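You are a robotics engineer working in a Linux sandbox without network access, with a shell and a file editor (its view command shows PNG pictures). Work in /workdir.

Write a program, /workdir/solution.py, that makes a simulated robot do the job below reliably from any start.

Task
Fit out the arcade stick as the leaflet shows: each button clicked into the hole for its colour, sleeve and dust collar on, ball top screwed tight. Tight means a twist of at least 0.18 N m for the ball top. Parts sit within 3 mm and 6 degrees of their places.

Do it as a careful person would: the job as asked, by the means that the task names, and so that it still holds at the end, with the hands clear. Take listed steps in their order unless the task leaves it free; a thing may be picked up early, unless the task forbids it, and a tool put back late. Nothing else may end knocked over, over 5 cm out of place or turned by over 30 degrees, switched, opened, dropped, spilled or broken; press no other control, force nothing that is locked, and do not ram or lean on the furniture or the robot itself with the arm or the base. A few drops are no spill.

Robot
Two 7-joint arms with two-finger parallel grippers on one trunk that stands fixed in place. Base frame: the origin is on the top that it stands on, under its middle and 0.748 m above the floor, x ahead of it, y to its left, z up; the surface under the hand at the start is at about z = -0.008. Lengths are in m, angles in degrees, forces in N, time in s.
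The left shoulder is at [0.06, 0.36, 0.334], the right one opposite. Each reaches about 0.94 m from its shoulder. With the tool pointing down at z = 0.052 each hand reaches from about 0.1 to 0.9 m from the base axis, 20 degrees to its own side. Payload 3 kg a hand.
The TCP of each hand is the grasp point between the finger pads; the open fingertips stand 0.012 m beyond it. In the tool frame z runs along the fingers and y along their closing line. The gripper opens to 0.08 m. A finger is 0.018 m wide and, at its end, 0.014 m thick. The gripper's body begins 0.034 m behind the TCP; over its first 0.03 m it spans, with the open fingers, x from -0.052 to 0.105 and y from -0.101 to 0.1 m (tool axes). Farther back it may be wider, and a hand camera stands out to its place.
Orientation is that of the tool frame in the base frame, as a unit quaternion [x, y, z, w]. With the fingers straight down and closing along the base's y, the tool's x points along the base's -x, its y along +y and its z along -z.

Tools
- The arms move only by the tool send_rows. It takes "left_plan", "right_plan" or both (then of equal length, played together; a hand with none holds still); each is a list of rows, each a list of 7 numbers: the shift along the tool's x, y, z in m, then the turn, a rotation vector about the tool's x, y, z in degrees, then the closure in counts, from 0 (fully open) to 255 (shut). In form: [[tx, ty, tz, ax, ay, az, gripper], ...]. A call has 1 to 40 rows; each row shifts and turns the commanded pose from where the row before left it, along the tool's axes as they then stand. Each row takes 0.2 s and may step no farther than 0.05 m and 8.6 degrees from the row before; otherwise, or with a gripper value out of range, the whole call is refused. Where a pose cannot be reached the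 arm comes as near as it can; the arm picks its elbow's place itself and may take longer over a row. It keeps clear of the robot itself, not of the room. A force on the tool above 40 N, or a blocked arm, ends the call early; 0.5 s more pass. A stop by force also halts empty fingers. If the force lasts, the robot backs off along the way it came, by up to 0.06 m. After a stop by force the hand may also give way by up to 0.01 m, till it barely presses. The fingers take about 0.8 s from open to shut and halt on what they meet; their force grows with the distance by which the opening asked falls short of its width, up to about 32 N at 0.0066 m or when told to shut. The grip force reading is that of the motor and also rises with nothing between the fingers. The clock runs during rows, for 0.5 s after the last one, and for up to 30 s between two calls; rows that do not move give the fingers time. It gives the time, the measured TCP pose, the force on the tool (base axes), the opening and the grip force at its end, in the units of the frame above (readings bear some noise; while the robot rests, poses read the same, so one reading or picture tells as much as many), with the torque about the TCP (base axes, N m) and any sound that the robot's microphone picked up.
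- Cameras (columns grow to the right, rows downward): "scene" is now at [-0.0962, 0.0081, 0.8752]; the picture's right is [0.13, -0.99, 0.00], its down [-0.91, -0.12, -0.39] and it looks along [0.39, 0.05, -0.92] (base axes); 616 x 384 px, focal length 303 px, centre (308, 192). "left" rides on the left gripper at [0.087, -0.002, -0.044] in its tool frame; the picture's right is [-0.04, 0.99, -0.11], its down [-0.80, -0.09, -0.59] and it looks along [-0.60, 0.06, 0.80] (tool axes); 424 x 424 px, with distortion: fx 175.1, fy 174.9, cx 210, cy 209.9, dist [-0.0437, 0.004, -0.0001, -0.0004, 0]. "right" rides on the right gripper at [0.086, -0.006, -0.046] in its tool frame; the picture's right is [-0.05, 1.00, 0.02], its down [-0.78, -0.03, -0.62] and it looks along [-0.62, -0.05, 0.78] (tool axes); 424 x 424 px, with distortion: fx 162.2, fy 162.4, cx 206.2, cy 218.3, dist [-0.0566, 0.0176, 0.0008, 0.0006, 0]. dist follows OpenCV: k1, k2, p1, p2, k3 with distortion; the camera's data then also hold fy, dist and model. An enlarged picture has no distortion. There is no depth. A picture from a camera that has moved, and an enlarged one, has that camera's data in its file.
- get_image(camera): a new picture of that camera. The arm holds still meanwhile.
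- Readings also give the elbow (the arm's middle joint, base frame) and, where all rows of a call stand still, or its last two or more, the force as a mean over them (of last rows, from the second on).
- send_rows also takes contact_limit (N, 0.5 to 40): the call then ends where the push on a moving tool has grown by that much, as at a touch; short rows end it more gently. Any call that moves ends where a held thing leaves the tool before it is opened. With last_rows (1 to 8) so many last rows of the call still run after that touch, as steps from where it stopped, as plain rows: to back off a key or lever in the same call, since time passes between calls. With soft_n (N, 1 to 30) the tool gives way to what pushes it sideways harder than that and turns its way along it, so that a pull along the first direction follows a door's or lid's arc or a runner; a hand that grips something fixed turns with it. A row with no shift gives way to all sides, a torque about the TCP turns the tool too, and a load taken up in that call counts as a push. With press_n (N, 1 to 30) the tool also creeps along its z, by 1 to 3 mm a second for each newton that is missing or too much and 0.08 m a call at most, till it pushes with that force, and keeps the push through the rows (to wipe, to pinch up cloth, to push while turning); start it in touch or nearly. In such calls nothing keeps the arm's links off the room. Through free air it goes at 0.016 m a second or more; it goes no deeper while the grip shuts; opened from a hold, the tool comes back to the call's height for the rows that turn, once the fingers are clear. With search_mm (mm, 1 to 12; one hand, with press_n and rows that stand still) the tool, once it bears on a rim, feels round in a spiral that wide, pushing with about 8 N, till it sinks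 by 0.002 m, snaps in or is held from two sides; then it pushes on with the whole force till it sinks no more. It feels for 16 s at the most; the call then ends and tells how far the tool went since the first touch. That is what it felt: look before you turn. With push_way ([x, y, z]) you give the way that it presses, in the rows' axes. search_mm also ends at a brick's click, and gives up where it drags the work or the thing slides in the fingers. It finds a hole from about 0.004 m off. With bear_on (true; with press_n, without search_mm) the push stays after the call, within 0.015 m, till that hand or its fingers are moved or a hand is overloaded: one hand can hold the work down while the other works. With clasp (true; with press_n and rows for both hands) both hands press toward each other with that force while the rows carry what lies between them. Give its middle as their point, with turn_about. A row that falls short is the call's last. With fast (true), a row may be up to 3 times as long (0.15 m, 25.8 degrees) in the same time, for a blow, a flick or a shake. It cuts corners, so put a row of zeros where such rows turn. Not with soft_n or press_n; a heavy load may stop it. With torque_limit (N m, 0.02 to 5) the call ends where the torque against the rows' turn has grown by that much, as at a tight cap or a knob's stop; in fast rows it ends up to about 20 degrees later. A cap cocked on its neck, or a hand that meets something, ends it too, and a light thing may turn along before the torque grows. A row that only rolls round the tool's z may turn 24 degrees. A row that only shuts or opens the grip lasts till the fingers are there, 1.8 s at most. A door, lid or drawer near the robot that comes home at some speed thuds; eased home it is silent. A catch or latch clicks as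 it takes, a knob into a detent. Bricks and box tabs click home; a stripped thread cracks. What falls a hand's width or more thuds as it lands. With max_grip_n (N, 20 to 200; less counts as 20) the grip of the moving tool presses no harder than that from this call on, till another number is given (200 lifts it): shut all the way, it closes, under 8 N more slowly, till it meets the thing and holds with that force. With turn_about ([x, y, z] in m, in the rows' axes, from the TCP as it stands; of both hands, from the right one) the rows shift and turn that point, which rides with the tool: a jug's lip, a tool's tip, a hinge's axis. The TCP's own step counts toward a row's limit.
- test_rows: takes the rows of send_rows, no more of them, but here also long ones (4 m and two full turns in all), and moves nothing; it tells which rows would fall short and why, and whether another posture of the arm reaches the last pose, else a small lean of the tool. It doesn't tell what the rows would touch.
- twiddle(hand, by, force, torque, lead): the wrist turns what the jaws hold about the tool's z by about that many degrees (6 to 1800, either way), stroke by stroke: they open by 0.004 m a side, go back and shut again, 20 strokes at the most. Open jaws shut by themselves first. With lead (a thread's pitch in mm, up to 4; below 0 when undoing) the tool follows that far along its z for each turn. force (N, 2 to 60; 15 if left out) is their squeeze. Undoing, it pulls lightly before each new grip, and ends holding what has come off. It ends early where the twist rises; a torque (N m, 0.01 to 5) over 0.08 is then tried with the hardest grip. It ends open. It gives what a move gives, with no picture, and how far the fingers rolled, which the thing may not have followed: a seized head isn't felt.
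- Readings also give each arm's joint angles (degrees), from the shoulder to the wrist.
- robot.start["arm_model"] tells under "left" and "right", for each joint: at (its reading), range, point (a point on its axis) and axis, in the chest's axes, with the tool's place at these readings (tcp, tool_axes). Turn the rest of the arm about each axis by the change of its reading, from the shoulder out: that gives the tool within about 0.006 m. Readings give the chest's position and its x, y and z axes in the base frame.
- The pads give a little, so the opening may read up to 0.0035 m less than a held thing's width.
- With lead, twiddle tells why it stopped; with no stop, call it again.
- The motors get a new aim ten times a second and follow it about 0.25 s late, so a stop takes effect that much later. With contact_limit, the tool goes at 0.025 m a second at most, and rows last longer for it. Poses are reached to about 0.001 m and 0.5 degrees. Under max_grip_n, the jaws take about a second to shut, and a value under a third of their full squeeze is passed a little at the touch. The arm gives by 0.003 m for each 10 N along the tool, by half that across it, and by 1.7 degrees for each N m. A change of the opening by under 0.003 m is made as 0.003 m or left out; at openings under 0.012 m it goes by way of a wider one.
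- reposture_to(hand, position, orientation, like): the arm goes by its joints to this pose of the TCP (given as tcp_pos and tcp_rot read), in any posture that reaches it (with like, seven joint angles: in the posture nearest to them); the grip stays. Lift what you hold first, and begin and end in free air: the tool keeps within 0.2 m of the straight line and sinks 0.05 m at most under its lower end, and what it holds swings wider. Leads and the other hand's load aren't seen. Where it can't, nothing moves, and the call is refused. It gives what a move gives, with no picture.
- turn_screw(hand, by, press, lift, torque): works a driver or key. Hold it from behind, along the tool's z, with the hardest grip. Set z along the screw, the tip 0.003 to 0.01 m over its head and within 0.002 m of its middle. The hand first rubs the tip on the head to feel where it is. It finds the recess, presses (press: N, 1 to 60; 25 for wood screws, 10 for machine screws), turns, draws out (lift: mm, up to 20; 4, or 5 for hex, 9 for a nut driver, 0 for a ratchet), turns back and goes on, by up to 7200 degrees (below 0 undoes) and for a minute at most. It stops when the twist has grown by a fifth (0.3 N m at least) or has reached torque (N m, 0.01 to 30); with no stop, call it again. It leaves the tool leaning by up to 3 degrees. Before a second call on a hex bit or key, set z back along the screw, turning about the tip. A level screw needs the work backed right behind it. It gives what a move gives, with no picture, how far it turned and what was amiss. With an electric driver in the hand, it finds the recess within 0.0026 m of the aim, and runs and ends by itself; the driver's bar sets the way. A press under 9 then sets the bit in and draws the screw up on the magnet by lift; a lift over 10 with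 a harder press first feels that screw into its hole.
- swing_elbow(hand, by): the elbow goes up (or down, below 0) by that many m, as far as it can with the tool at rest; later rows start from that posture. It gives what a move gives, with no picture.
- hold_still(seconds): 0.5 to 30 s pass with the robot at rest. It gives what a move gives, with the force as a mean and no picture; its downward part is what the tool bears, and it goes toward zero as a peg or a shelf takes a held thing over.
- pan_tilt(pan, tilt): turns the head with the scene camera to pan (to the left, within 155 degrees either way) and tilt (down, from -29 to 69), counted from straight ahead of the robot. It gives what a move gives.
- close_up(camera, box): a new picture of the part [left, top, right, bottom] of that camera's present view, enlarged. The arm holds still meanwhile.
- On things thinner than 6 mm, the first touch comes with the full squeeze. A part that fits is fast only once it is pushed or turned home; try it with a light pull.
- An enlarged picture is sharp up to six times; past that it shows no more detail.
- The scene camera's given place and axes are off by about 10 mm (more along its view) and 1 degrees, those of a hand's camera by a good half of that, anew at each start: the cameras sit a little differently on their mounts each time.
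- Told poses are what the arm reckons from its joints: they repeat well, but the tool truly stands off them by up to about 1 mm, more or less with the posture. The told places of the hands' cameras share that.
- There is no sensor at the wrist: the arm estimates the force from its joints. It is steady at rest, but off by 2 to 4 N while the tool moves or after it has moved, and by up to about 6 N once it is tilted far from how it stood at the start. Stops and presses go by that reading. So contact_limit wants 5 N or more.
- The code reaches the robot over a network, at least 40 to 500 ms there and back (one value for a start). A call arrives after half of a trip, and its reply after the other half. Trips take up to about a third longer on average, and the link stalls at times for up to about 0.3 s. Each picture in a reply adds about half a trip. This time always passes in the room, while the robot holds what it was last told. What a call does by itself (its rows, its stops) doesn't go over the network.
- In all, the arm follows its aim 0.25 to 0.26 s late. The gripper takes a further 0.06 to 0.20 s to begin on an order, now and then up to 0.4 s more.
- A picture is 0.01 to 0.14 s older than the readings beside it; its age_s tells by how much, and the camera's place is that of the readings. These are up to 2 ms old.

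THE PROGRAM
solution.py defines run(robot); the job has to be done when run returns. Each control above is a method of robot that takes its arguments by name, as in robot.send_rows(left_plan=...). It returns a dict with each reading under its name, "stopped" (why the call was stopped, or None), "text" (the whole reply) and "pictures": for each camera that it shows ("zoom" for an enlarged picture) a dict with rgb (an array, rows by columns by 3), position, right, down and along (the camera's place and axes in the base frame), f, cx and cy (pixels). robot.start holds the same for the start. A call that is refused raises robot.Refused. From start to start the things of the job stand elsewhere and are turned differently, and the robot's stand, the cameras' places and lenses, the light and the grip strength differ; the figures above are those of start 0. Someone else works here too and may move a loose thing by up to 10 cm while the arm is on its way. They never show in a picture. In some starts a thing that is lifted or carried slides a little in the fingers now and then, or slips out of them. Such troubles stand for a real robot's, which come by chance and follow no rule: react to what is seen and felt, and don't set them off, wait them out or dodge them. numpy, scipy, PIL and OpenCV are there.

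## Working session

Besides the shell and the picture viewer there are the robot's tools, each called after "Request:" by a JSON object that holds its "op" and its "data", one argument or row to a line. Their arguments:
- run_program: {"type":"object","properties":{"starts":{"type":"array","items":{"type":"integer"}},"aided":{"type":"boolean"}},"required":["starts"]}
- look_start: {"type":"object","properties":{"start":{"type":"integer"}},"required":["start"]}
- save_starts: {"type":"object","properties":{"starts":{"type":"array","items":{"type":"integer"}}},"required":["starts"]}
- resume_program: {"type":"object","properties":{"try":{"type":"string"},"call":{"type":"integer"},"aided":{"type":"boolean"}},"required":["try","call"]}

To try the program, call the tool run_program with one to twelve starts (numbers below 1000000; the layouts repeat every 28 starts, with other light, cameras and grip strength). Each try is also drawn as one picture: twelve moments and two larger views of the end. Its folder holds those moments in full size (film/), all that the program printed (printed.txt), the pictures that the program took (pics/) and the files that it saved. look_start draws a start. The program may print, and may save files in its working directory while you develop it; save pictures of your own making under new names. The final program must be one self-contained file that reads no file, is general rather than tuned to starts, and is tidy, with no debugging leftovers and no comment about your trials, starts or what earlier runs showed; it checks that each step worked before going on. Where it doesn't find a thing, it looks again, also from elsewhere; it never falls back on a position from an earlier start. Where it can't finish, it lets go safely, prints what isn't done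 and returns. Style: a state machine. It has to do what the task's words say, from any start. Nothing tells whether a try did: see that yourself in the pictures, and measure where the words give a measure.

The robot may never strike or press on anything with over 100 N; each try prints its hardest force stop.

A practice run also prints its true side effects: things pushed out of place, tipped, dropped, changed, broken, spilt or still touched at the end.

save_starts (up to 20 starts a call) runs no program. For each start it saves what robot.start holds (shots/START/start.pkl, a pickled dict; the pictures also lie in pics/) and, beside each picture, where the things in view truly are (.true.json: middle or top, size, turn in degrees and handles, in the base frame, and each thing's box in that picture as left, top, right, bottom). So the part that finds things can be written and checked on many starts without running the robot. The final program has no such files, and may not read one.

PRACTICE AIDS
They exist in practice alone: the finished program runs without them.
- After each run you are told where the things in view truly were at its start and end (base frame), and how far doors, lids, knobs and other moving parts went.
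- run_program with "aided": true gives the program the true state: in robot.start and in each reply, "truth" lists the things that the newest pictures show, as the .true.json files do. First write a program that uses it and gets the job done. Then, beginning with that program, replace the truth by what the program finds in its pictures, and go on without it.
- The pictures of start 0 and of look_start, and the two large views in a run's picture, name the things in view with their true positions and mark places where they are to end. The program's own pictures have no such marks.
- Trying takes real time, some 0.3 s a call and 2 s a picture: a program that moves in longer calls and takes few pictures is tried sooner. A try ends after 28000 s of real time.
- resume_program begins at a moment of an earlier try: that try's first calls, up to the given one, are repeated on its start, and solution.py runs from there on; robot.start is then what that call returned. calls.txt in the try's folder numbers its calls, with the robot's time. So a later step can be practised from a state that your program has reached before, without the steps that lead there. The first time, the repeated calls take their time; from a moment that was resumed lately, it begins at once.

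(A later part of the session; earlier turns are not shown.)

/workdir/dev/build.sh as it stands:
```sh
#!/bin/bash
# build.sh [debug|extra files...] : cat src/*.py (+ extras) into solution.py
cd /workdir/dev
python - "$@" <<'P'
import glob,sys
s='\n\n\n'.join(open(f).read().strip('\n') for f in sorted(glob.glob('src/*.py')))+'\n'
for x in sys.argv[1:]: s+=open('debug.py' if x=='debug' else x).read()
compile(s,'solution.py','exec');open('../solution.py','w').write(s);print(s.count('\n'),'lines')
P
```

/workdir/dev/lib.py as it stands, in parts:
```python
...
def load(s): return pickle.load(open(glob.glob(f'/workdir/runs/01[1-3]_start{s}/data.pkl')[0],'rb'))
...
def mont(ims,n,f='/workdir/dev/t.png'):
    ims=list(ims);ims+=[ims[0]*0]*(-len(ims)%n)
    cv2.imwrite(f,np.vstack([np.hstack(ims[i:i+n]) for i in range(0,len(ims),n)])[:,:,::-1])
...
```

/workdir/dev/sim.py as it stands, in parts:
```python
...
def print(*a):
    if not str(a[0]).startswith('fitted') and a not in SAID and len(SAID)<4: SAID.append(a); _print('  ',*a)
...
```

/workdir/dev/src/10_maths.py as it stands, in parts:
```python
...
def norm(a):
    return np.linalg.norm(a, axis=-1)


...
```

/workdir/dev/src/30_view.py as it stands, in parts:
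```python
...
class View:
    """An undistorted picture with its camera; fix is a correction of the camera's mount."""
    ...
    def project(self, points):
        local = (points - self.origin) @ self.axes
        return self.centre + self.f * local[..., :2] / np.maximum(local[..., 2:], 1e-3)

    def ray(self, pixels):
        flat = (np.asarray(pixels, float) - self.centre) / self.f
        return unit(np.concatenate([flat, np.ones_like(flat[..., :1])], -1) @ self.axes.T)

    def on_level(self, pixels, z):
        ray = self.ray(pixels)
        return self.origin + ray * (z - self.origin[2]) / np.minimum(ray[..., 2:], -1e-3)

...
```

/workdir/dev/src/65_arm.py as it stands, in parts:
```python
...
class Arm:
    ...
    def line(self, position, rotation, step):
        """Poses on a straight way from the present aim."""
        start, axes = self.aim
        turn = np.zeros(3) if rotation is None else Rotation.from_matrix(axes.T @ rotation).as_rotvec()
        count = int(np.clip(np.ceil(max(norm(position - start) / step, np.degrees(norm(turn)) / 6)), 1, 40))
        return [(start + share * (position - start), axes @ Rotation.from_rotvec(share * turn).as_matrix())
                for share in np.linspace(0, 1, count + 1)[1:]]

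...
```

```bash
cd /workdir/dev && sed -n 1,300p src/80_job.py
```

```text
# ---------------------------------------------------------------- the job

Step = namedtuple("Step", "kind hole")

# yaw, pitch, distance, slant
CALIBRATION_VIEWS = [(0, 0, 0.24, 25), (-60, 25, 0.17, 40), (-130, 0, 0.17, 35), (-40, -20, 0.25, 15),
                     (40, 0, 0.16, 35), (90, 28, 0.24, 15), (150, 0, 0.17, 35)]
PRESS_FORCE = 32
TIGHTENING_TORQUE = 0.3
STROKE = 160
LAST_TWIST = 6
MOST_TRIES = 14


class Job:
    """The state machine: each state does one thing, checks it, and returns the next state."""

    def __init__(self, robot):
        self.rig = Rig(robot)
        self.arms = self.rig.arms
        self.room = Room([arm.chain.shoulder for arm in self.arms])
        self.steps = None
        self.arm = self.part = self.stance = self.overview = None
        self.last_seen = self.fasten = self.elbow = None
        self.avoided = []
        self.tries = self.turned = 0

    def run(self):
        state = self.make_way
        while state:
            try:
                state = state()
            except Setback as setback:
                print(f"{state.__name__}: {setback}")
                self.tries += 1
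                state = self.recover if self.tries <= MOST_TRIES else self.finish

    @property
    def seat(self):
        return self.room.seat(*self.steps[0])

    # ------------------------------------------------------------ getting to know the place

    def make_way(self):
        """Raises both arms out of the scene camera's view."""
        for arm in self.arms:
            arm.move(np.array([*arm.position[:2], max(arm.position[2], 0.42)]), step=0.04)
        for arm in sorted(self.arms, key=lambda arm: arm.position[1] * arm.chain.side):
            arm.reposture(arm.parking())
        self.rig.act("pan_tilt", pan=0, tilt=66)
        return self.survey

    def survey(self):
        """Finds the case and reads the leaflet."""
        self.overview = self.rig.overview()
        self.room.case = find_case(Map(self.overview, CASE_HEIGHT), {})
        if not self.room.case:
            raise Setback("the case isn't in sight")
        self.read_room()
        return self.calibrate

    def calibrate(self):
        """Looks at the case from several sides to learn its size and how the cameras really sit."""
        room, sightings = self.room, [("scene", self.overview, self.room.case)]
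        for arm in self.arms:
            self.use(arm)
            middle = room.case.place(HOLES.mean(0))
            for wish in CALIBRATION_VIEWS:
                view = self.view_from(middle, 0.1, wish[0] - 45 * arm.chain.side, *wish[1:])
                seen = view and find_case(Map(view, middle[2], around(middle, 0.2)), {}, arm.fingers())
                if seen:
                    sightings.append((arm.name, view, seen))
                    middle[:2] = seen.place(HOLES.mean(0))[:2]
        fixes, case, error = adjust(sightings, room.case)
        if len(sightings) < 5 or error > 0.001:
            raise Setback("the views of the case don't agree")
        for arm in self.arms:
            arm.fix = fixes.get(arm.name, arm.fix)
        self.rig.scene_fix, room.case, room.doubt = fixes["scene"], case, 0.0
        self.overview = View(self.overview.picture, self.rig.scene_fix)
        colours = self.read_room()
        self.steps = [Step(f"{colours[hole]} button", hole) for hole in (3, 2, 1, 0, 7, 6, 5, 4)]
        self.steps += [Step(kind, None) for kind in ("sleeve", "collar", "ball top")]
        return self.choose

    def read_room(self):
        """Enters what the overview shows into the room; returns the colours that the leaflet gives the holes."""
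        room = self.room
        top = Map(self.overview, room.table)
        leaflet = find_leaflet(top)
        if not leaflet:
            raise Setback("the leaflet can't be read")
        colours, room.card = leaflet
        room.wall, room.other_mat = find_wall(top, room.card), find_other_mat(top)
        room.parts = find_parts(self.overview, room)
        return colours

    # ------------------------------------------------------------ fetching a part

    def choose(self):
        """Picks the part, the arm and the grip for the next step."""
        if not self.steps:
            return self.finish
        self.tries += 1
        if self.tries > MOST_TRIES:
            return self.finish
        options = []
        for part in [part for part in self.room.parts if part.kind == self.steps[0].kind]:
            takes, direct = plan_fetch(self.arms, self.room, part, self.seat)
            extra = 20 * (not direct) + 30 * (part.score < SURE)
            options += [(take.cost + extra + (take.arm is not self.arm) + self.dislike(take), take, part) for take in takes]
        if not options:
            return self.recover
        _, self.stance, self.part = min(options, key=lambda option: option[0])
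        return self.approach

    def approach(self):
        """Goes over the part and sees where it is now."""
        arm, stance, room, expected = self.stance.arm, self.stance, self.room, self.part
        self.last_seen = expected.position
        self.use(arm)
        self.avoided.append(stance)
        self.travel(stance.joints)
        arm.set_opening(approach_opening(expected))
        view = arm.look(expected.position, 0.06)
        fresh = self.note_parts(view, expected.position, 0.07, expected)
        near = [part for part in fresh if part.kind == expected.kind and norm(part.position - expected.position) < 0.015]
        if not near:
            self.note_parts(arm.look(expected.position, 0.14), expected.position, 0.16)
            return self.choose
        self.part = near[0]
        low = grip_point(self.part, stance.rotation, room)
        planner = Planner(arm, room, arm.asked_opening, without=self.part)
        if self.part.axis @ expected.axis < 0.98 or planner.hand_gaps(planner.hand, low, stance.rotation).min() < 0.0005:
            return self.choose
        if not arm.can_reach(low, stance.rotation):
            return self.choose
        self.avoided.pop()
        self.stance = stance._replace(low=low, high=np.array([*low[:2], stance.high[2]]))
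        return self.grasp

    def grasp(self):
        """Lowers the fingers round the part, shuts them and lifts."""
        arm, stance, part = self.arm, self.stance, self.part
        over = self.room.support(part.position) + part.scale * BALL.height + 0.005 - lowest_tip(stance.rotation)[2]
        arm.move(np.array([*stance.low[:2], min(over, stance.high[2])]), stance.rotation, step=0.012)
        if not self.lower(stance.low, 0.003):
            self.avoided.append(stance)
            raise Setback(f"the hand met something on its way down to the {part.kind}")
        arm.set_opening(0)
        if not 0.6 * part.shape.width < arm.opening < 2 * part.radius + 0.001:
            raise Setback(f"the fingers didn't get the {part.kind}")
        arm.hold(part)
        self.room.parts.remove(part)
        arm.move(stance.high, stance.rotation, step=0.012)
        return self.carry

    def search(self):
        """Looks for a missing part with the hand cameras, first where the scene camera can't see."""
        room, kind = self.room, self.steps[0].kind
        x, y = np.meshgrid(np.arange(-0.06, FARTHEST, 0.025), np.arange(-0.4, 0.8, 0.025))
        cells = np.stack([x.ravel(), y.ravel(), np.full(x.size, room.table + 0.008)], 1)
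        cells = cells[distances(cells, room.furniture() + room.work()[1:2]).min(1) > 0.005]
        screens = room.work()[1:2] + [solid for arm in self.arms for solid in arm.solids(arm.joints)]
        middle = room.case.position if self.last_seen is None else self.last_seen
        chance = np.where(room.in_sight(self.overview.origin, cells, screens), 0.03, 1.0)
        chance *= np.exp(-(norm(cells - middle) / 0.3) ** 2)
        for _ in range(16):
            if any(part.kind == kind and part.score >= SURE for part in room.parts):
                break
            cell = cells[np.argmax(np.exp(-(norm(cells[:, None] - cells) / 0.08) ** 2) @ chance * chance ** 0.3)]
            chance[norm(cells - cell) < 0.03] *= 0.1
            towards_case = np.degrees(np.arctan2(*(room.case.position - cell)[1::-1]))
            for arm in sorted(self.arms, key=lambda arm: abs(norm((cell - arm.chain.shoulder)[:2]) - 0.55)):
                self.use(arm)
                view = self.view_from(cell, 0.13, towards_case, 0, 0.22, 20)
                if view:
                    self.note_parts(view, cell, 0.17)
                    seen = view.holds(view.project(cells), 25) & room.in_sight(view.origin, cells, screens[:1])
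                    chance[seen & (norm(cells - cell) < 0.13)] *= 0.01
                    break
        return self.choose

    # ------------------------------------------------------------ fitting a part

    def carry(self):
        """Brings the part over its seat, if this grip can seat it."""
        arm = self.arm
        if not self.check_grip() or abs(arm.held.axis[1]) > 0.06:
            return self.set_down
        places = seating_stances(arm, self.room, arm.held, self.seat)
        return self.insert if self.bring(places) else self.set_down

    def insert(self):
        """Lines the part up with its seat by sight and lowers it by touch."""
        arm, room, rotation = self.arm, self.room, self.stance.rotation
        planned = self.seat.position
        self.look_at_case(self.seat.position)
        if norm(self.seat.position - planned) > 0.006:
            return self.carry
        seat, entry = self.seat, entry_height(self.seat, room)
        for gap in (0.005, 0.002):
            if not self.check_grip() or arm.carried().tilt > 2.5:
                raise Setback(f"the {seat.kind} has slid in the fingers")
            aim = np.array([*seat.position[:2], entry + gap]) - rotation @ arm.held.foot
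            arm.move(aim, rotation, step=0.005, contact_limit=10)
        low = release_point(arm.held, seat, rotation, room)
        low[:2] = aim[:2]
        if seat.shape is BALL:
            arm.feel(low - 0.003 * UP)
            return self.catch_thread
        self.rig.heard_snap = False
        if not self.lower(low, 0.0012):
            arm.play([arm.aim] * 3, press_n=6, search_mm=3, push_way=(-UP @ rotation).tolist())
            if arm.carried().foot[2] > entry - 0.004:
                raise Setback(f"the {seat.kind} didn't find its seat")
        self.let_go()
        return self.check_seat

    def check_seat(self):
        """Sees whether the part has come to rest in its seat."""
        if not self.is_seated(self.arm.look(self.seat.position, 0.035), self.arm.fingers()):
            raise Setback(f"the {self.seat.kind} isn't seen in its seat")
        return self.press if self.seat.shape is BUTTON else self.tick_off

    def press(self):
        """Pushes the button home with the shut fingers, little by little, till it clicks."""
        arm, self.fasten = self.arm, self.press
        crown = self.seat.position + UP * (self.seat.height / 2 + UNCLICKED)
        arm.set_opening(0)
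        self.go_over(lambda rotation: crown - lowest_tip(rotation))
        arm.move(self.stance.low + 0.003 * UP, self.stance.rotation, step=0.005, contact_limit=10)
        unloaded, push = arm.reading("contact_force")[2], 0
        arm.feel(self.stance.low - 0.001 * UP)
        while not self.rig.heard_snap and push < PRESS_FORCE and arm.aim[0][2] > self.stance.low[2] - 0.016:
            stopped = arm.play(arm.line(arm.aim[0] - 0.0015 * UP, None, 0.0006))
            push = PRESS_FORCE if stopped else arm.reading("contact_force")[2] - unloaded
        home = self.rig.heard_snap or (push >= PRESS_FORCE and abs(arm.position[2] + UNCLICKED - self.stance.low[2]) < 0.001)
        arm.rise(self.stance.high[2])
        if not home:
            self.fasten = None
            raise Setback("the button didn't click")
        return self.tick_off

    def catch_thread(self):
        """Turns the ball top, still held, till a light pull shows that it is on the thread."""
        arm, pivot = self.arm, self.seat.position
        planner = Planner(arm, self.room, arm.opening)
        for _ in range(2):
            arm.play(arm.arc(pivot, planner.free_turn(pivot, -30), 8, 0.0005))
            self.turned = planner.free_turn(pivot, 90)
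            arm.play(arm.arc(pivot, self.turned, 6, 0.0005), torque_limit=TIGHTENING_TORQUE)
            level, rest = arm.position[2], np.array([*arm.aim[0][:2], arm.position[2]])
            arm.play(arm.line(rest + 0.003 * UP, None, 0.0008))
            caught = arm.position[2] < level + 0.0015
            arm.play(arm.line(rest, None, 0.001))
            if caught:
                self.fasten = self.screw
                self.let_go()
                return self.screw
        print("catch_thread: the thread hasn't caught")
        arm.rise(self.stance.high[2])
        return self.set_down

    def screw(self):
        """Sets the open fingers round the ball top, in a posture that leaves room to turn."""
        arm = self.arm
        self.look_at_case(self.seat.position)
        left = self.seat.scale * max(0.0, THREAD_LENGTH - THREAD_LEAD * self.turned / 360)
        arm.set_opening(release_opening(self.seat) + 0.002)
        self.go_over(lambda rotation: self.seat.position + UP * (left + 0.001), afresh=True)
        if not self.lower(self.stance.low, 0.004):
            raise Setback("the hand met something on its way down to the ball top")
        self.elbow = None
        return self.stroke

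    def stroke(self):
        """Turns the open hand back, grips, and turns the ball top on till the stroke ends or it resists."""
        arm, pivot, gap = self.arm, self.seat.position, self.arm.asked_opening
        if self.turned > 2 * 360 * THREAD_LENGTH / THREAD_LEAD:
            raise Setback("the ball top doesn't get tight")
        planner = Planner(arm, self.room, gap)
        arm.play(arm.arc(pivot, planner.free_turn(pivot, -STROKE / (2 if self.elbow is None else 1)), 8.5))
        arm.set_opening(0)
        if arm.opening < 0.6 * BALL.width:
            self.fasten = None
            raise Setback("the ball top isn't on the shaft")
        stroke, before = max(0, planner.free_turn(pivot, STROKE + LAST_TWIST) - LAST_TWIST), arm.rotation
        resisted = arm.play(arm.arc(pivot, stroke, 8.5, THREAD_LEAD * stroke / 360), torque_limit=TIGHTENING_TORQUE + 0.05)
        self.turned += max(angle_between(before, arm.rotation), 20)
        if resisted:
            return self.tighten
        arm.set_opening(gap)
        self.elbow = arm.reading("elbow") if self.elbow is None else self.elbow
        if norm(arm.reading("elbow") - self.elbow) < 0.06 and stroke > 20:
            return self.stroke
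        if stroke <= 20:
            self.avoided.append(self.stance)
        arm.rise(self.stance.high[2])
        return self.screw
```

```bash
cd /workdir/dev && sed -n 301,560p src/80_job.py; cat debug.py
```

```text
    def tighten(self):
        """Twists the ball top slowly, and reads that twist from what goes when the fingers open."""
        arm = self.arm
        arm.play(arm.arc(self.seat.position, LAST_TWIST, 1))
        twist = arm.reading("moment")[2]
        arm.set_opening(release_opening(self.seat) + 0.002)
        if twist - arm.reading("moment")[2] < TIGHTENING_TORQUE:
            return self.stroke
        arm.rise(self.stance.high[2])
        return self.check_seat

    def tick_off(self):
        kind, hole = self.steps.pop(0)
        if hole is None:
            self.room.on_shaft.append(kind)
        else:
            self.room.case.fitted[hole] = KINDS[kind][1]
        self.room.wanted[kind] -= 1
        self.tries, self.avoided, self.last_seen, self.fasten = 0, [], None, None
        print(f"fitted: {kind}")
        return self.choose

    def set_down(self):
        """Stands the part on a free spot, as upright as the hand can, to take it anew."""
        arm, room, held = self.arm, self.room, self.arm.held
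        planner = Planner(arm, room, approach_opening(held))
        wished = upright_pitch(held)
        pitches = sorted({float(np.clip(wished, -limit / 2, limit)) for limit in range(10, 70, 6)}, key=abs)[::-1]
        for pitch, spot in itertools.product(pitches, free_spots(room, arm.position)[:24:2]):
            def aim(rotation):
                turned = held.moved(0, rotation)
                return spot + UP * turned.depth() - turned.position

            places = stances(planner, [pitch], aim, room.case.position[2] + CARRY_HEIGHT, range(0, 360, 30))
            standing = Part(held.kind, held.scale, spot + UP * held.height / 2)
            if places and plan_fetch(self.arms, room, standing, self.seat)[1] and self.bring(places):
                break
        else:
            raise Setback(f"there is no place to set the {held.kind} down")
        if not arm.feel(self.stance.low + 0.012 * UP, self.stance.rotation, step=0.004):
            arm.feel(self.stance.low, self.stance.rotation)
        self.let_go()
        standing.score = SURE
        room.parts.append(standing)
        return self.choose

    # ------------------------------------------------------------ trouble and the end

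    def recover(self):
        """Gets the hand up and clear, and finds out what has become of the part."""
        arm, room = self.arm, self.room
        if self.steps is None:
            self.arm = None
            return self.make_way
        if arm:
            arm.play([arm.aim] * 2)
            if arm.held and arm.opening < 0.6 * arm.held.shape.width:
                self.last_seen, arm.held = arm.position, None
            if not arm.held and arm.opening > arm.asked_opening + 0.003:
                arm.set_opening(arm.opening + 0.008)
            arm.rise(max(room.case.position[2] + CARRY_HEIGHT, self.stance.high[2] if self.stance else 0))
            if arm.held:
                return self.carry
        self.look_over()
        if arm and (self.fasten or self.is_seated(self.overview)):
            self.use(arm)
            room.parts = [part for part in room.parts if norm(part.position - self.seat.position) > 0.01]
            return self.fasten or {BUTTON: self.press, BALL: self.screw}.get(self.seat.shape, self.tick_off)
        return self.search

    def finish(self):
        """Lets go, takes the hands away and tells what isn't done."""
        try:
            self.use(None)
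        except Setback as setback:
            print(f"finish: {setback}")
        if self.steps is None:
            print("not done: nothing was fitted")
        for kind, hole in self.steps or []:
            print(f"not done: {kind}" + ("" if hole is None else f" in hole {hole + 1}"))

    # ------------------------------------------------------------ moving

    def use(self, arm):
        """Makes an arm the working one, after the other has been parked."""
        if self.arm and self.arm is not arm:
            self.travel(self.arm.parking())
        self.arm = arm

    def travel(self, joints):
        """Takes the working arm to a posture by a clear way, and by another if the robot refuses that."""
        arm = self.arm
        planner = Planner(arm, self.room, arm.opening)
        for _ in range(4):
            for posture in planner.route(arm.joints, joints):
                try:
                    arm.reposture(posture)
                except Refusal:
                    pose = arm.chain.forward(posture)[:2]
                    if planner.slide(arm.joints, [pose]) is None or not arm.can_reach(*pose):
                        arm.refused = np.vstack([arm.refused, posture])
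                        break
                    arm.move(*pose)
            else:
                return
            if np.allclose(posture, joints):
                break
        raise Refusal("the robot finds no way there")

    def bring(self, places, afresh=False):
        """Takes the hand over one of the stances; returns whether there was one.

        It goes in straight lines if it can, unless the posture is to be chosen afresh.
        """
        arm = self.arm
        if not places:
            return False
        planner = Planner(arm, self.room, arm.opening)
        places = sorted(places, key=lambda place: place.cost + self.dislike(place) + angle_between(place.rotation, arm.rotation) / 90)
        good = [place for place in places if place.cost < places[0].cost + 2 and not afresh]
        for rise, place in itertools.product((0, 0.035, 0.1), good[:6]):
            level = max(arm.position[2], place.high[2]) + rise
            poses = [(np.array([*arm.position[:2], level]), arm.rotation), (np.array([*place.high[:2], level]), place.rotation),
                     (place.high, place.rotation)]
            run = planner.slide(arm.joints, poses)
            if run is None:
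                continue
            down, _ = arm.chain.follow(run[-1:], place.low, place.rotation)
            if planner.strain(down) < planner.strain(place.joints[None]) + 1.5:
                for position, rotation in poses:
                    if norm(position - arm.position) > 0.003 or angle_between(rotation, arm.rotation) > 2:
                        arm.move(position, rotation)
                break
        else:
            place = places[0]
            self.travel(place.joints)
        self.stance = place
        if not arm.can_reach(place.low, place.rotation):
            self.avoided.append(place)
            raise Setback("the arm can't go down there")
        return True

    def go_over(self, aim, afresh=False):
        """Takes the empty hand over aim(rotation), as upright as it can be there."""
        planner = Planner(self.arm, self.room, self.arm.opening)
        hover = self.seat.position[2] + self.seat.height / 2 + 0.035
        if not any(self.bring(stances(planner, pitches, aim, hover), afresh) for pitches in PITCH_TIERS):
            raise Setback(f"the hand can't get at the {self.seat.kind}")

    def lower(self, point, step):
        """Lowers the hand by touch, past light brushes; returns whether it got to the point."""
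        for _ in range(3):
            level = self.arm.position[2]
            if not self.arm.feel(point, step) or self.arm.position[2] < point[2] + 0.002:
                return True
            if self.arm.position[2] > level - 0.0007:
                break
        return False

    def dislike(self, stance):
        """Extra cost for stances like those that have failed in this step."""
        return 4 * sum(other.arm is stance.arm and norm(other.low - stance.low) < 0.02
                       and angle_between(other.rotation, stance.rotation) < 25 for other in self.avoided)

    def let_go(self):
        arm = self.arm
        self.last_seen = arm.position
        arm.set_opening(arm.opening + 0.008)
        arm.held = None
        arm.move(self.stance.high, self.stance.rotation, step=0.01)

    # ------------------------------------------------------------ looking

    def look_over(self):
        """Parks the arms and finds the case and the loose parts anew from above."""
        room = self.room
        self.use(None)
        self.overview = self.rig.overview()
        self.follow_case(find_case(Map(self.overview, room.case.position[2]), room.case.fitted), self.overview)
        room.parts = find_parts(self.overview, room)

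    def view_from(self, point, radius, *wish):
        """A close-up of a point from about the wished side, or None if the working arm can't see it."""
        joints = Planner(self.arm, self.room, FULL_OPENING).viewpoint(point + UP * (0.005 + self.room.doubt), *wish)
        if joints is None:
            return None
        try:
            self.travel(joints)
        except Refusal:
            return None
        return self.arm.look(point, radius)

    def note_parts(self, view, middle, radius, expected=None):
        """Brings the room's parts up to date with a hand camera's view; returns those that it shows."""
        room = self.room
        fresh = find_parts(view, room, around(middle, radius), self.arm.fingers(), expected)
        old = [part for part in room.parts if part is not expected]

        def trust(part):
            if part in fresh:
                return part.score + (part.score >= SURE)
            return part.score - 0.3 * (norm(part.position - middle) < 0.7 * radius)

        room.parts = surest(fresh + old, room.wanted, trust)
        return [part for part in room.parts if part in fresh]

    def look_at_case(self, point):
        """Measures the case anew near a point, and looks farther if it has been moved."""
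        arm, case = self.arm, self.room.case
        point = np.array([*point[:2], case.position[2]])
        seen = fit(arm.look(point, 0.085), case, CASE_SLACK, (0.005, 0.002, 0.001), arm.fingers())
        if seen.score > 0.55:
            self.room.case = seen
            return
        view = arm.look(point, 0.25)
        if not self.follow_case(find_case(Map(view, point[2], around(point, 0.3)), case.fitted, arm.fingers()), view):
            raise Setback("the case isn't where it was")

    def follow_case(self, seen, view):
        """Takes over the place of the case as it was seen; returns whether it was seen."""
        case = self.room.case
        if seen and norm(seen.rim() - case.rim())[:2].max() > 0.004:
            moved = copy.copy(case)
            moved.position = view.on_level(view.project(seen.position), case.position[2])
            moved.axes = spin(UP, np.arctan2(seen.axes[1, 0], seen.axes[0, 0]))
            self.room.case = fit(view, moved, CASE_SLACK, (0.005, 0.002, 0.001))
        return seen is not None

    def check_grip(self):
        """Sees how the part sits in the fingers now; returns whether that could be made out."""
        arm = self.arm
        if arm.opening < 0.6 * arm.held.shape.width:
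            raise Setback(f"the {arm.held.kind} has left the fingers")
        part, hiders = arm.carried(), arm.fingers()
        view = arm.look(part.position, 0.032)
        best = fit(view, part, (0.0003, 0.0005, 0.0005, 0.2, 0.2, 0), (0.0015, 0.001), hiders, arm.rotation)
        slid = fit(view, part, (0.003, 0.0007, 0.004, 1, 6, 1), (0.01, 0.004, 0.002, 0.001, 0.001), hiders, arm.rotation)
        if slid.score > best.score + 0.1:
            best = slid
        if best.score > 0.55:
            arm.hold(best)
        return best.score > 0.55

    def is_seated(self, view, hiders=()):
        """Whether a view shows the step's part in its seat."""
        part = self.seat.moved(UP * UNCLICKED / 2 * (self.seat.shape is BUTTON))
        seen = fit(view, part, (0.0005, 0.0005, 0.002, 0.5, 0.5, 0), (0.004, 0.002, 0.001), hiders)
        return seen.score > 0.55 and norm(seen.position - part.position) < 0.0025


def run(robot):
    Job(robot).run()


# ======== DEV ONLY
import pickle, time, sys, os
np.set_printoptions(precision=1, suppress=True, linewidth=200)
LOG = open('log.txt', 'w'); REC = []; SHOWN = []; TRUTH = []; NCALL = [0]; T0 = time.time()
def log(*a): print(f'[{NCALL[0]}]', *a, file=LOG, flush=True)
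_print = print
def print(*a, **k):
    if 'file' in k: return _print(*a, **k)
    log('PRINT', *a)
    if not str(a[0]).startswith(('fitted', 'not done')) and len(SHOWN) < 7: SHOWN.append(1); _print(f'[{NCALL[0]}]', *[short(str(x))[:110] for x in a])
NAMES = {'sleeve': 'shaft sleeve', 'collar': 'dust collar', 'ball top': 'ball top', **{c + ' button': c + ' arcade button' for c in COLOURS}}
def err(p):
    T = [t for t in TRUTH if t['name'] == NAMES[p.kind]]
    if not T: return ''
    t = min(T, key=lambda t: norm(p.position - t['centre']))
    return f"err {(p.position - t['centre']) * 1e3} truetilt {t['tilt']}"
def desc(p): return f'{p.kind} {p.position * 1e3} tilt {p.tilt:.1f} s {p.score:.2f} {err(p)}'
def short(s):
    import re
    return re.sub(r'\(.*?\)|stopped in |the force on the tool |; the commanded.*', '', s or '')
class Proxy:
    def __init__(s, r): s.r = r; s.start = r.start; s.Refused = r.Refused
    def __getattr__(s, n):
        def f(**k):
            NCALL[0] += 1
            try: r = getattr(s.r, n)(**k)
            except s.Refused as e:
                log('   . REFUSED', n, {a: np.round(b, 3).tolist() for a, b in k.items() if a in ('position', 'like')}, k.get('hand'), str(e)[:80]); raise
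            if r.get('pictures') and 'truth' in r: TRUTH[:] = r['truth']
            ex = [l[:200] for l in r['text'].split('\n') if l and not l.startswith(('t:', 'left_', 'right_', 'chest', 'head', 'every row', 'left joints allow', 'right joints allow', 'stops so far', 'stopped in'))]
            if n in ('send_rows', 'reposture_to', 'twiddle'):
                h = k.get('hand') or ('left' if 'left_plan' in k else 'right')
                o = {a: b for a, b in k.items() if a in ('contact_limit', 'press_n', 'torque_limit', 'search_mm', 'soft_n')}
                log('   .', n[:4], h[0], len(k.get(h + '_plan', [])), o or '', 't', r['t'], np.array(r[h + '_tcp_pos']) * 1e3, 'F', np.array(r[h + '_contact_force']), 'Mz', r[h + '_moment'][2], 'op', r[h + '_opening'], np.round(r[h + '_joint angles']).astype(int) if n != 'send_rows' else '', short(r['stopped']), ex or '')
            elif n == 'test_rows' and ex: log('   . test', ex)
            return r
        return f
def wrapf(owner, name, after):
    g = owner[name] if isinstance(owner, dict) else getattr(owner, name)
    @functools.wraps(g)
    def f(*a, **k):
        t = time.process_time(); r = g(*a, **k); after(r, time.process_time() - t, *a, **k); return r
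    owner.__setitem__(name, f) if isinstance(owner, dict) else setattr(owner, name, f)
class Pk(pickle.Pickler):
    def persistent_id(s, o):
        if isinstance(o, type) and globals().get(o.__name__) is o and o.__name__ != 'Rotation': return o.__name__
        if isinstance(o, Shape): return next(n for n in ('BUTTON', 'SLEEVE', 'COLLAR', 'BALL') if o is globals()[n])
        if isinstance(o, Proxy): return 'PROXY'
        if isinstance(o, View): return 'NONE'
class Un(pickle.Unpickler):
    def persistent_load(s, n): return globals().get(n)
def st(r, dt, j):
    if r and r.__name__ in ('choose', 'carry', 'screw'): Pk(open(f'state_{NCALL[0]}.pkl', 'wb')).dump((j, r.__name__, NCALL[0]))
    log('STATE ->', r and r.__name__, f'cpu {dt:.1f}')
    if r and r.__name__ in ('approach', 'insert'):
        s = j.stance; log('  stance', j.steps[0], s.arm.name, f'cost {s.cost:.1f} pitch {s.pitch:.0f} yaw {np.degrees(np.arctan2(-s.rotation[0, 1], s.rotation[1, 1])):.0f}', s.low * 1e3)
for n in 'make_way survey calibrate choose approach grasp search carry insert check_seat press catch_thread screw tighten tick_off set_down recover inspect'.split():
    if hasattr(Job, n): wrapf(Job, n, st)
def ff(r, dt, view, body, slack, reaches, hiders=(), frame=None):
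    who = sys._getframe(2).f_code.co_name
    if who in ('attempt', '<listcomp>', 'find_case'): return
    if isinstance(r, Part): log('  fit', who, desc(r), 'moved', (r.position - body.position) @ (np.eye(3) if frame is None else frame) * 1e3)
    else: log('  fit', who, f'case s {r.score:.2f} moved', (r.position - body.position) * 1e3, f'{angle_between(r.axes, body.axes):.2f}')
    REC.append((NCALL[0], who, {k: v for k, v in view.picture.items() if k != 'rgb'}, view.origin, view.axes, {k: copy.copy(v) for k, v in vars(body).items() if k != 'shape'}, r.position, r.axes, hiders, frame, list(TRUTH)))
wrapf(globals(), 'fit', ff)
def fp(r, dt, view, room, area=None, hiders=(), expected=None):
    for p in r:
        log('  found', desc(p))
        if expected and p.kind == expected.kind: REC.append((NCALL[0], 'hover', {k: v for k, v in view.picture.items() if k != 'rgb'}, view.origin, view.axes, {k: v for k, v in vars(p).items() if k != 'shape'}, p.position, p.axes, [*hiders, room.case.rim()], None, list(TRUTH)))
wrapf(globals(), 'find_parts', fp)
def ad(r, dt, S, c):
    T = [t for t in TRUTH if 'case' in t['name']]
    log('ADJUST', [(n[0], round(float(c.score), 2)) for n, v, c in S], f'rms {r[2] * 1e3:.2f} k {r[1].scale:.4f}', r[1].position * 1e3, T and (T[0]['centre'], T[0]['size'], T[0]['foot_top_z']), 'table %.1f' % (r[1].position[2] * 1e3 - 50 * r[1].scale), {n: (f[:3] * 1e3, np.degrees(f[3:])) for n, f in r[0].items()})
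wrapf(globals(), 'adjust', ad)
def run(robot):
    global PROXY
    PROXY = Proxy(robot)
    if 'STATE' in globals():
        import io, base64, zlib
        j, name, NCALL[0] = Un(io.BytesIO(zlib.decompress(base64.b64decode(STATE)))).load()
        j.make_way = getattr(j, name)
        if 'patch' in globals(): patch(j)
    else: j = Job(PROXY)
    try: j.run()
    finally:
        pickle.dump(REC, open('rec.pkl', 'wb')); _print('left', j.steps and j.steps[0], 'real %.0f s cpu %.0f' % (time.time() - T0, time.process_time()))
```

```bash
cd /workdir/dev && cat sim.py lib.py ed.py lg.sh resume.sh; nproc; free -g; ls ../runs
```

```text
"""offline kinematic stand-in: python sim.py [starts...] ; env SEED=n scatters/tips parts"""
from lib import *
NAMES = {'sleeve': 'shaft sleeve', 'collar': 'dust collar', 'ball top': 'ball top', **{c + ' button': c + ' arcade button' for c in COLOURS}}
HID={0:(.16,.29),4:(.2,.35),7:(.18,.3)}
def world(s):
    f=f'/workdir/dev/cache/w{s}.pkl'
    if not os.path.exists(f):
        d=load(s); v=View(stitch(d['tiles'])); r,_=mkroom(v); P=find_parts(v,r)
        os.makedirs('cache',exist_ok=True)
        pickle.dump(dict(case=(r.case.position,r.case.axes,r.case.scale),card=r.card,wall=r.wall,mat=r.other_mat,colours=r.colours,parts=[(p.kind,p.position) for p in P if p.score>.68]),open(f,'wb'))
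    return pickle.load(open(f,'rb'))
class Fake:
    class Refused(Exception): pass
    def __init__(s,n):
        s.start=pickle.load(open(f'/workdir/shots/{n}/start.pkl','rb')); s.r=dict(s.start); s.ch={h:Chain(s.start,h) for h in('left','right')}; s.n=0; s.worst=(1,'')
        s.cmd={h:s.ch[h].forward(np.array(s.r[h+'_joint angles']))[:2] for h in s.ch}
    def put(s,h,q,**k):
        p,R,_=s.ch[h].forward(q); Rl,tl=s.ch[h].links(q); s.n+=1
        s.r=dict(s.r,**{h+'_tcp_pos':p,h+'_tcp_rot':Rotation.from_matrix(R).as_quat(),h+'_joint angles':q,h+'_elbow':Rl[3]@s.ch[h].points[3]+tl[3],'stopped':None,'text':''}); s.r.update(k); return s.r
    def watch(s,h,Q):
        j=s.job
        if j.room.card is None: return
        a=j.arms[h=='right']; d,j.room.doubt=j.room.doubt,0; parts=j.room.parts; j.room.parts=[p for p in parts if p is not j.part]
        P=Planner(a,j.room,a.opening); j.room.doubt=d; j.room.parts=parts; P.loaded=P.hand; g=P.gaps(np.array(Q)).min(); m=a.chain.margin(np.array(Q)).min()
        if m<0: print('   joint limit',j.now,m)
        s.worst=min(s.worst,(round(float(g),4),j.now))
    def send_rows(s,**k):
        h='left' if 'left_plan' in k else 'right'; rows=np.array(k[h+'_plan']); assert 1<=len(rows)<=40,len(rows); assert norm(rows[:,:3]).max()<=.05 and norm(rows[:,3:6]).max()<=8.6
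        p,R=s.cmd[h]; Q=[np.array(s.r[h+'_joint angles'])]; j=s.job; z0=s.r[h+'_tcp_pos'][2]
        for r in rows: p=p+R@r[:3]; R=R@Rotation.from_rotvec(r[3:6],degrees=True).as_matrix(); Q.append(s.ch[h].follow(Q[-1],p,R,1)[0])
        s.cmd[h]=p,R; s.watch(h,Q); op=.08*(1-rows[-1,6]/255); ex={}
        if op<.001 and (j.now in('grasp','stroke','tighten') or j.arm.held): op=j.seat.shape.width*j.seat.scale
        if j.now=='press' and 'contact_limit' not in k and p[2]<j.stance.low[2]-.002: ex['text']='heard: snap'
        if j.now=='stroke' and 'torque_limit' in k and j.turned>2600: ex['stopped']='torque'
        if j.now=='catch_thread' and op>0 and j.arm.held and abs(p[2]-z0)<.005: ex[h+'_tcp_pos']=np.array([*p[:2],z0])
        return s.put(h,Q[-1],**{h+'_opening':op,h+'_moment':[0,0,.5*(rows[-1,6]>254)]},**ex)
    def test_rows(s,**k): return {'text':''}
    def pan_tilt(s,**k): return s.r
    def reposture_to(s,hand,like,**k):
        q=np.array(like); s.watch(hand,np.linspace(s.r[hand+'_joint angles'],q,12)); s.cmd[hand]=s.ch[hand].forward(q)[:2]; return s.put(hand,q)
class Sim(Job):
    def survey(j):
        w=j.w; r=j.room; r.case=Case(*w['case']); r.card,r.wall,r.other_mat=w['card'],w['wall'],w['mat']; k=r.case.scale
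        r.case.axes=spin(UP,np.arctan2(r.case.axes[1,0],r.case.axes[0,0]))
        r.parts=[Part(kind,k,[*p[:2],r.table+k*KINDS[kind][0].height/2]) for kind,p in w['parts']]
        for kind,n in r.wanted.items():
            for _ in range(n-sum(p.kind==kind for p in r.parts)): r.parts.append(Part(kind,k,free_spots(r,np.array([.15,.3,0]))[0]+UP*k*KINDS[kind][0].height/2))
        if SEED:
            rng=np.random.default_rng([SEED,j.s]); d,r.doubt=r.doubt,0
            for i,p in enumerate(r.parts):
                for _ in range(99):
                    q=p.position+spin(UP,rng.uniform(0,7))[0]*rng.uniform(.03,.1)
                    if distances(q,r.furniture()+r.work(p)[1:]).min()>p.radius+CLEAR: break
                else: continue
                tilt=rng.choice(p.shape.rests) if p.shape.rests and rng.random()<TIP else 0
                n=Part(p.kind,k,q,spin(UP,rng.uniform(0,7))@spin([0,1,0],np.radians(tilt))); n.position[2]=r.table+n.depth(); r.parts[i]=n
            r.doubt=d
        for p in r.parts: p.score=.9
        return j.calibrate
    def calibrate(j):
        j.views=[]
        for arm in j.arms:
            j.use(arm); j.views.append(sum(bool(j.view_from(j.room.case.place(HOLES.mean(0)),.1,w[0]-45*arm.chain.side,*w[1:])) for w in CALIBRATION_VIEWS)) if not SEED else 0
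        j.room.doubt=0; c=j.w['colours']
        j.steps=[Step(f"{c[h]} button",h) for h in(3,2,1,0,7,6,5,4)]+[Step(k,None) for k in("sleeve","collar","ball top")]; return j.choose
    def note_parts(j,view,middle,radius,expected=None): return [p for p in j.room.parts if norm(p.position-middle)<radius]
    def look_at_case(j,*a): pass
    def look_over(j,*a): pass
    def check_grip(j): return True
    def is_seated(j,view,*a): return view is not None
    def search(j): _print('   SEARCH',j.s,j.steps[0],[(p.position.round(3),round(p.tilt)) for p in j.room.parts if p.kind==j.steps[0].kind]); return j.finish
    def inspect(j): return j.finish
    def run(j):
        for n in [n for n in dir(Job) if n in 'make_way survey calibrate choose approach grasp search carry insert check_seat press catch_thread screw stroke tighten tick_off set_down recover finish free_up'.split()]:
            def mk(n,g):
                def f():
                    j.now=n; j.count[n]=j.count.get(n,0)+1; r=g()
                    if V and n in('choose','carry','set_down') and j.stance: s=j.stance; _print('  ',n,j.steps and j.steps[0].kind,'->',r.__name__,s.arm.name,f'c{s.cost:.1f} p{s.pitch:.0f}',s.low.round(3),f'tilt {j.part.tilt:.0f}')
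                    return r
                f.__name__=n; return f
            setattr(j,n,mk(n,getattr(j,n)))
        Job.run(j)
Arm.look=lambda *a:True
SEED=int(os.environ.get('SEED',0)); TIP=float(os.environ.get('TIP',0)); V=os.environ.get('V'); CLEAR=float(os.environ.get('CLEAR',.015))
_print=print
def print(*a):
    if not str(a[0]).startswith('fitted') and a not in SAID and len(SAID)<4: SAID.append(a); _print('  ',*a)
import lib; lib.print=print
def one(s):
    global SAID; SAID=[]
    t=time.time(); r=Fake(s); j=Sim(r); r.job=j; j.w=world(s); j.s=s; j.count={}; j.run()
    _print(s,'LEFT %d'%len(j.steps) if j.steps else 'ok',j.views,'calls',r.n,r.worst,{k:j.count.get(k,0) for k in('set_down','screw','stroke','recover')},'%.0fs'%(time.time()-t),flush=True)
if __name__=='__main__':
    from multiprocessing import Pool
    S=[int(x) for x in sys.argv[1:]] or sorted({*STARTS,*[int(f.split('/w')[-1][:-4]) for f in glob.glob('cache/w*.pkl')]})
    Pool(2).map(one,S,1)
import glob,os
for f in sorted(glob.glob('/workdir/dev/src/*.py')):
    exec(compile(open(f).read(),f,'exec'))
np.set_printoptions(precision=4,suppress=True,linewidth=200)
import pickle,sys,time
def load(s): return pickle.load(open(glob.glob(f'/workdir/runs/01[1-3]_start{s}/data.pkl')[0],'rb'))
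def draw(view,body,hiders=(),mag=1,crop=None,im=None):
    if im is None: im=cv2.resize((255*(view.picture['rgb']/255.)**.6).astype(np.uint8),None,fx=mag,fy=mag,interpolation=cv2.INTER_CUBIC)
    for P,N,look in outline(view,body,hiders)[0]:
        for u in view.project(P): cv2.circle(im,tuple(np.round(((u+.5)*mag-.5)*16).astype(int).tolist()),12,(0,255,255),-1,cv2.LINE_AA,4)
    if crop:
        u=(view.project(body.position)+.5)*mag; im=cv2.getRectSubPix(im,(crop,crop),tuple(map(float,u)))
    return im
def mont(ims,n,f='/workdir/dev/t.png'):
    ims=list(ims);ims+=[ims[0]*0]*(-len(ims)%n)
    cv2.imwrite(f,np.vstack([np.hstack(ims[i:i+n]) for i in range(0,len(ims),n)])[:,:,::-1])
import json
def pic(path):
    j=json.load(open(path+'.json'));j={k:(np.array(v) if isinstance(v,list) else v) for k,v in j.items()};j['rgb']=cv2.imread(path+'.png')[:,:,::-1].copy();return j
def mkroom(v):
    r=Room([np.array([.06,.36,.334]),np.array([.06,-.36,.334])]);r.case=find_case(Map(v,.045),{});top=Map(v,r.table)
    r.colours,r.card=find_leaflet(top);r.wall=find_wall(top,r.card);r.other_mat=find_other_mat(top);r.doubt=0;return r,top
STARTS=[*range(12),12,14,19,21,22,23]
import re
class F:
    def __init__(s,n):
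        import glob; s.p=glob.glob(f'/workdir/dev/src/{n}*.py')[0] if n[0].isdigit() else n; s.s=open(s.p).read()
    def __enter__(s): return s
    def __exit__(s,t,*a):
        if t is None: open(s.p,'w').write(s.s)
    def sub(s,a,b):
        assert s.s.count(a)==1,(s.s.count(a),a); s.s=s.s.replace(a,b)
    def method(s,name,new):
        a=s.s.index(f"    def {name}(self"); m=re.search(r"\n(    (def |# ---|@)|\n(def|class) |\Z)",s.s[a+10:]); b=a+10+m.start()
        s.s=s.s[:a]+new.strip('\n')+"\n"+s.s[b:] if new else s.s[:a]+s.s[b+1:]
    def func(s,name,new):
        a=s.s.index(f"def {name}(") if s.s.startswith(f"def {name}(") else s.s.index(f"\ndef {name}(")+1; m=re.search(r"\n\n\n|\n*\Z",s.s[a:]); b=a+m.start()
        s.s=s.s[:a]+new.strip('\n')+s.s[b:] if new else s.s[:a]+s.s[b+3:]
#!/bin/bash
# lg.sh run from to
f=$(ls -d /workdir/runs/$1*/log.txt | head -1)
awk -v a=$2 -v b=$3 '{n=substr($1,2)+0} n>=a && n<=b' $f | sed -e "s/\[\"\(left\|right\) joints allow[^]]*\]\"//; s/, 'stops so far[^']*'//; s/\['stops so far[^']*'\]//; s/the force on the tool //; s/(the readings are from after the stop)//; s/; the commanded.*one//; s/  */ /g" | cut -c1-${4:-190}
#!/bin/bash
# resume.sh run call [extra]: builds a debug solution that goes on from a dumped state
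cd /workdir/dev; f=$(ls ../runs/$1*/state_$2.pkl | head -1)
python3 -c "
import base64,zlib,sys
print('STATE=',base64.b64encode(zlib.compress(open('$f','rb').read())))" > /tmp/state.py
shift; shift; ./build.sh debug /tmp/state.py "$@"
2
               total        used        free      shared  buff/cache   available
Mem:               3           0           3           0           0           3
Swap:              0           0           0
002_start1
004_start3
005_start3
006_start3
007_start3
008_start3
009_start3
010_start3
011_start0
011_start1
011_start10
011_start11
011_start2
011_start3
011_start4
011_start5
011_start6
011_start7
011_start8
011_start9
012_start12
012_start14
012_start19
012_start21
012_start22
012_start23
013_start3
014_start3
015_start3
016_start3
017_start3
018_start3
019_start1
019_start3
020_start1
021_start3
022_start0
022_start1
022_start2
022_start4
022_start5
022_start6
023_start6
```

```bash
cd /workdir/dev && ls ../runs/023_start6 ../runs/023_start6/pics; cat exp/e26.py 2>/dev/null | tail -40; python - <<'P'
from lib import *
ims=[]
for i in range(3):
    p=pickle.load(open(f'../runs/023_start6/m{i}.pkl','rb'))
    print({k:(v if k!='rgb' else v.shape) for k,v in p.items()})
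    ims.append(cv2.resize((255*(p['rgb']/255.)**.6).astype(np.uint8),(600,600)))
mont(ims,3)
P
```

```text
../runs/023_start6:
calls.txt
film
film.png
log.txt
m0.pkl
m1.pkl
m2.pkl
pics
printed.txt
solution.py

../runs/023_start6/pics:
000_left.json
000_left.png
000_right.json
000_right.png
000_scene.json
000_scene.png
007_scene.json
007_scene.png
008_zoom.json
008_zoom.png
009_zoom.json
009_zoom.png
010_zoom.json
010_zoom.png
011_zoom.json
011_zoom.png
012_zoom.json
012_zoom.png
013_zoom.json
013_zoom.png
014_zoom.json
014_zoom.png
015_zoom.json
015_zoom.png
016_zoom.json
016_zoom.png
020_zoom.json
020_zoom.png
024_zoom.json
024_zoom.png
028_zoom.json
028_zoom.png

def run(robot):
    j = Job(Proxy(robot)); j.make_way(); j.survey(); room=j.room; room.doubt=0.0
    arm=j.arms[1]; j.use(arm)
    for n,(yaw,pitch) in enumerate(((150,0),(100,0),(200,0))):
        v=j.view_from(np.array([0.09,0,0.08]),0.15,yaw,pitch,0.22,65)
        if v: _print(n,v.origin*1e3); pickle.dump(v.picture,open(f'm{n}.pkl','wb'))
    arm.set_opening(0)
    for p,q,R in (((0.11,0,0.1),(0.04,0,0.1),tool_down(180,-25)),((0.08,-0.05,0.035),(0.025,-0.02,0.035),tool_down(150,-30))):
        P=Planner(arm,room,0); p=np.array(p); s=P.stance(0,R,p,p+0.05*UP)
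        if not s: _print('no stance'); continue
        j.travel(s.joints); arm.move(p,R,step=0.01)
        t=arm.feel(np.array(q),0.002); _print(t,arm.position*1e3,P.gaps(arm.joints[None]).min()); arm.move(p,R,step=.01); arm.move(p+0.05*UP)
{'position': array([ 0.2629, -0.0995,  0.1778]), 'right': array([-0.4297, -0.9015, -0.0504]), 'down': array([-0.7913,  0.3491,  0.5019]), 'along': array([-0.4349,  0.2556, -0.8635]), 'f': 193.4, 'cx': 223.7, 'cy': 118.8, 'age_s': 0.024, 'rgb': (424, 424, 3)}
{'position': array([ 0.1246, -0.1965,  0.178 ]), 'right': array([-0.9684, -0.2459, -0.0432]), 'down': array([-0.2337,  0.8321,  0.5028]), 'along': array([-0.0877,  0.497 , -0.8633]), 'f': 194.6, 'cx': 224.2, 'cy': 117.3, 'age_s': 0.028, 'rgb': (424, 424, 3)}
{'position': array([0.2774, 0.0683, 0.1786]), 'right': array([ 0.4087, -0.9117, -0.0421]), 'down': array([-0.7797, -0.3728,  0.5032]), 'along': array([-0.4745, -0.1728, -0.8632]), 'f': 194.6, 'cx': 223.9, 'cy': 117.1, 'age_s': 0.025, 'rgb': (424, 424, 3)}
```

View /workdir/dev/t.png

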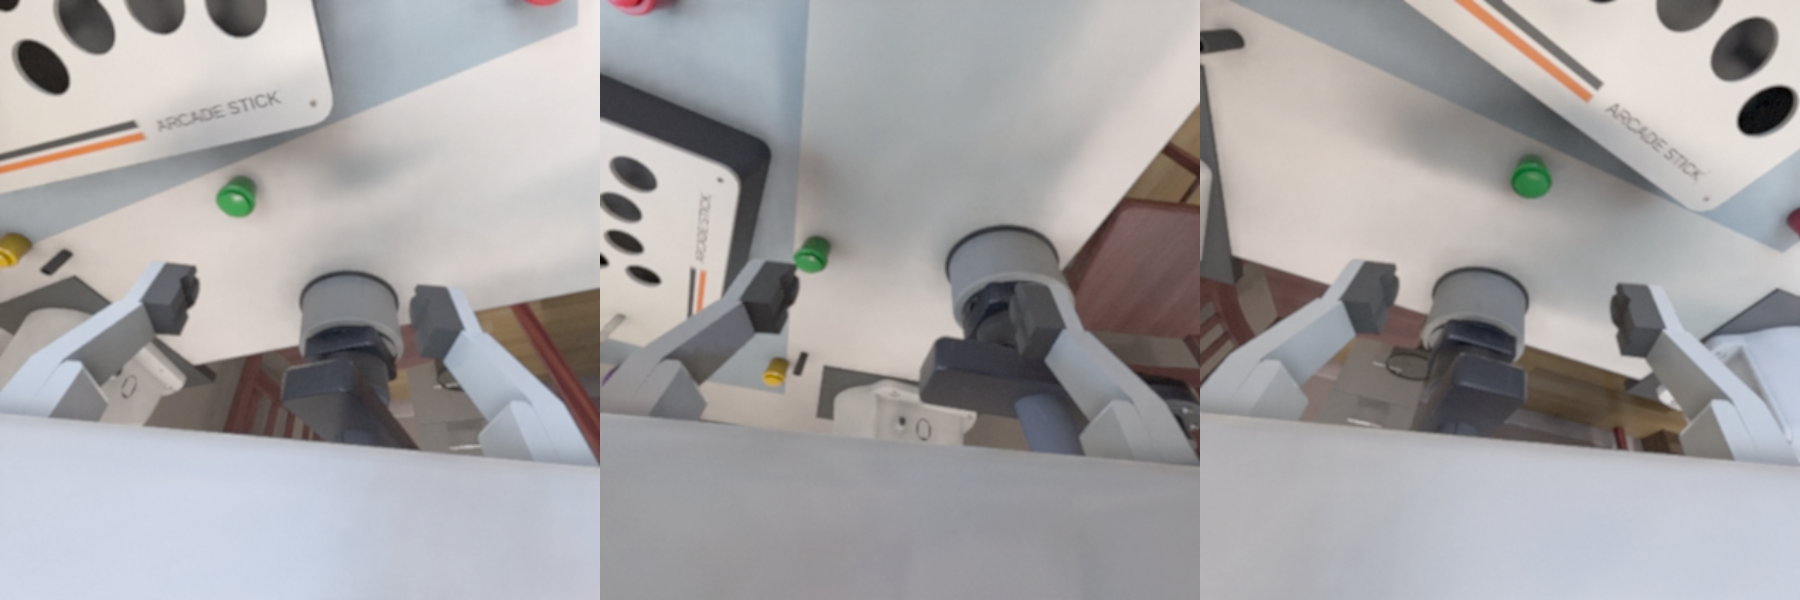

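```bash
cd /workdir/dev && python - <<'P'
from lib import *
V=[View(pickle.load(open(f'../runs/023_start6/m{i}.pkl','rb'))) for i in range(3)]
def tri(obs):
    A=0;b=0
    for i,(u,v) in obs:
        r=V[i].ray(np.array([u,v])*424/600-.5); M=np.eye(3)-np.outer(r,r); A=A+M; b=b+M@V[i].origin
    p=np.linalg.solve(A,b); return (p*1e3).round(0),[((V[i].project(p)+.5)*600/424-uv).round(0) for i,uv in obs]
print('front low left ',tri([(0,(286,368)),(1,(336,338)),(2,(255,360))]))
print('front top left ',tri([(0,(283,400)),(1,(320,372)),(2,(246,394))]))
print('front top right',tri([(0,(352,390)),(1,(322,392)),(2,(324,402))]))
print('front low right',tri([(0,(352,353)),(1,(338,342)),(2,(325,368))]))
for i,uv in ((0,(350,272)),(0,(301,300)),(0,(398,295)),(1,(400,227)),(1,(346,265)),(1,(458,258)),(2,(280,268)),(2,(232,298)),(2,(329,298))): 
    p=V[i].on_level(np.array(uv)*424/600-.5,-.005); print(p*1e3, norm(p[:2]))
ims=[]
for v in V:
    im=cv2.resize((255*(v.picture['rgb']/255.)**.5).astype(np.uint8),None,fx=3,fy=3,interpolation=cv2.INTER_CUBIC)
    C=np.array(list(itertools.product((-.03,.075),(-.03,.03),(.05,.12))))
    for a,b in itertools.combinations(C,2):
        if (a!=b).sum()==1: cv2.line(im,tuple((v.project(a)*3).astype(int).tolist()),tuple((v.project(b)*3).astype(int).tolist()),(255,255,0),1)
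    ims.append(im[450:1050,450:1050])
mont(ims,3)
P
```

```text
front low left  (array([59., 22., 72.]), [array([ 8., -5.]), array([ 0., 20.]), array([  4., -14.])])
front top left  (array([68., 22., 95.]), [array([ 1., -5.]), array([ 4., 22.]), array([  9., -16.])])
front top right (array([ 80., -25., 106.]), [array([-9.,  7.]), array([  4., -14.]), array([5., 6.])])
front low right (array([ 72., -27.,  82.]), [array([-4.,  5.]), array([ 0., -8.]), array([1., 2.])])
[ 50.858  -24.6851  -5.    ] 0.0565322247552134
[28.9806 40.8496 -5.    ] 0.050085571841267336
[ -0.2451 -57.2733  -5.    ] 0.05727382498694896
[ 21.6195 -51.1615  -5.    ] 0.0555419127708357
[51.9419  8.7369 -5.    ] 0.05267153337964679
[-43.9408 -30.8542  -5.    ] 0.05369145202219899
[53.2398 16.4721 -5.    ] 0.05572970436533397
[-16.7828  46.873   -5.    ] 0.049786966899997384
[ 32.6205 -47.2098  -5.    ] 0.057383474512203395
```

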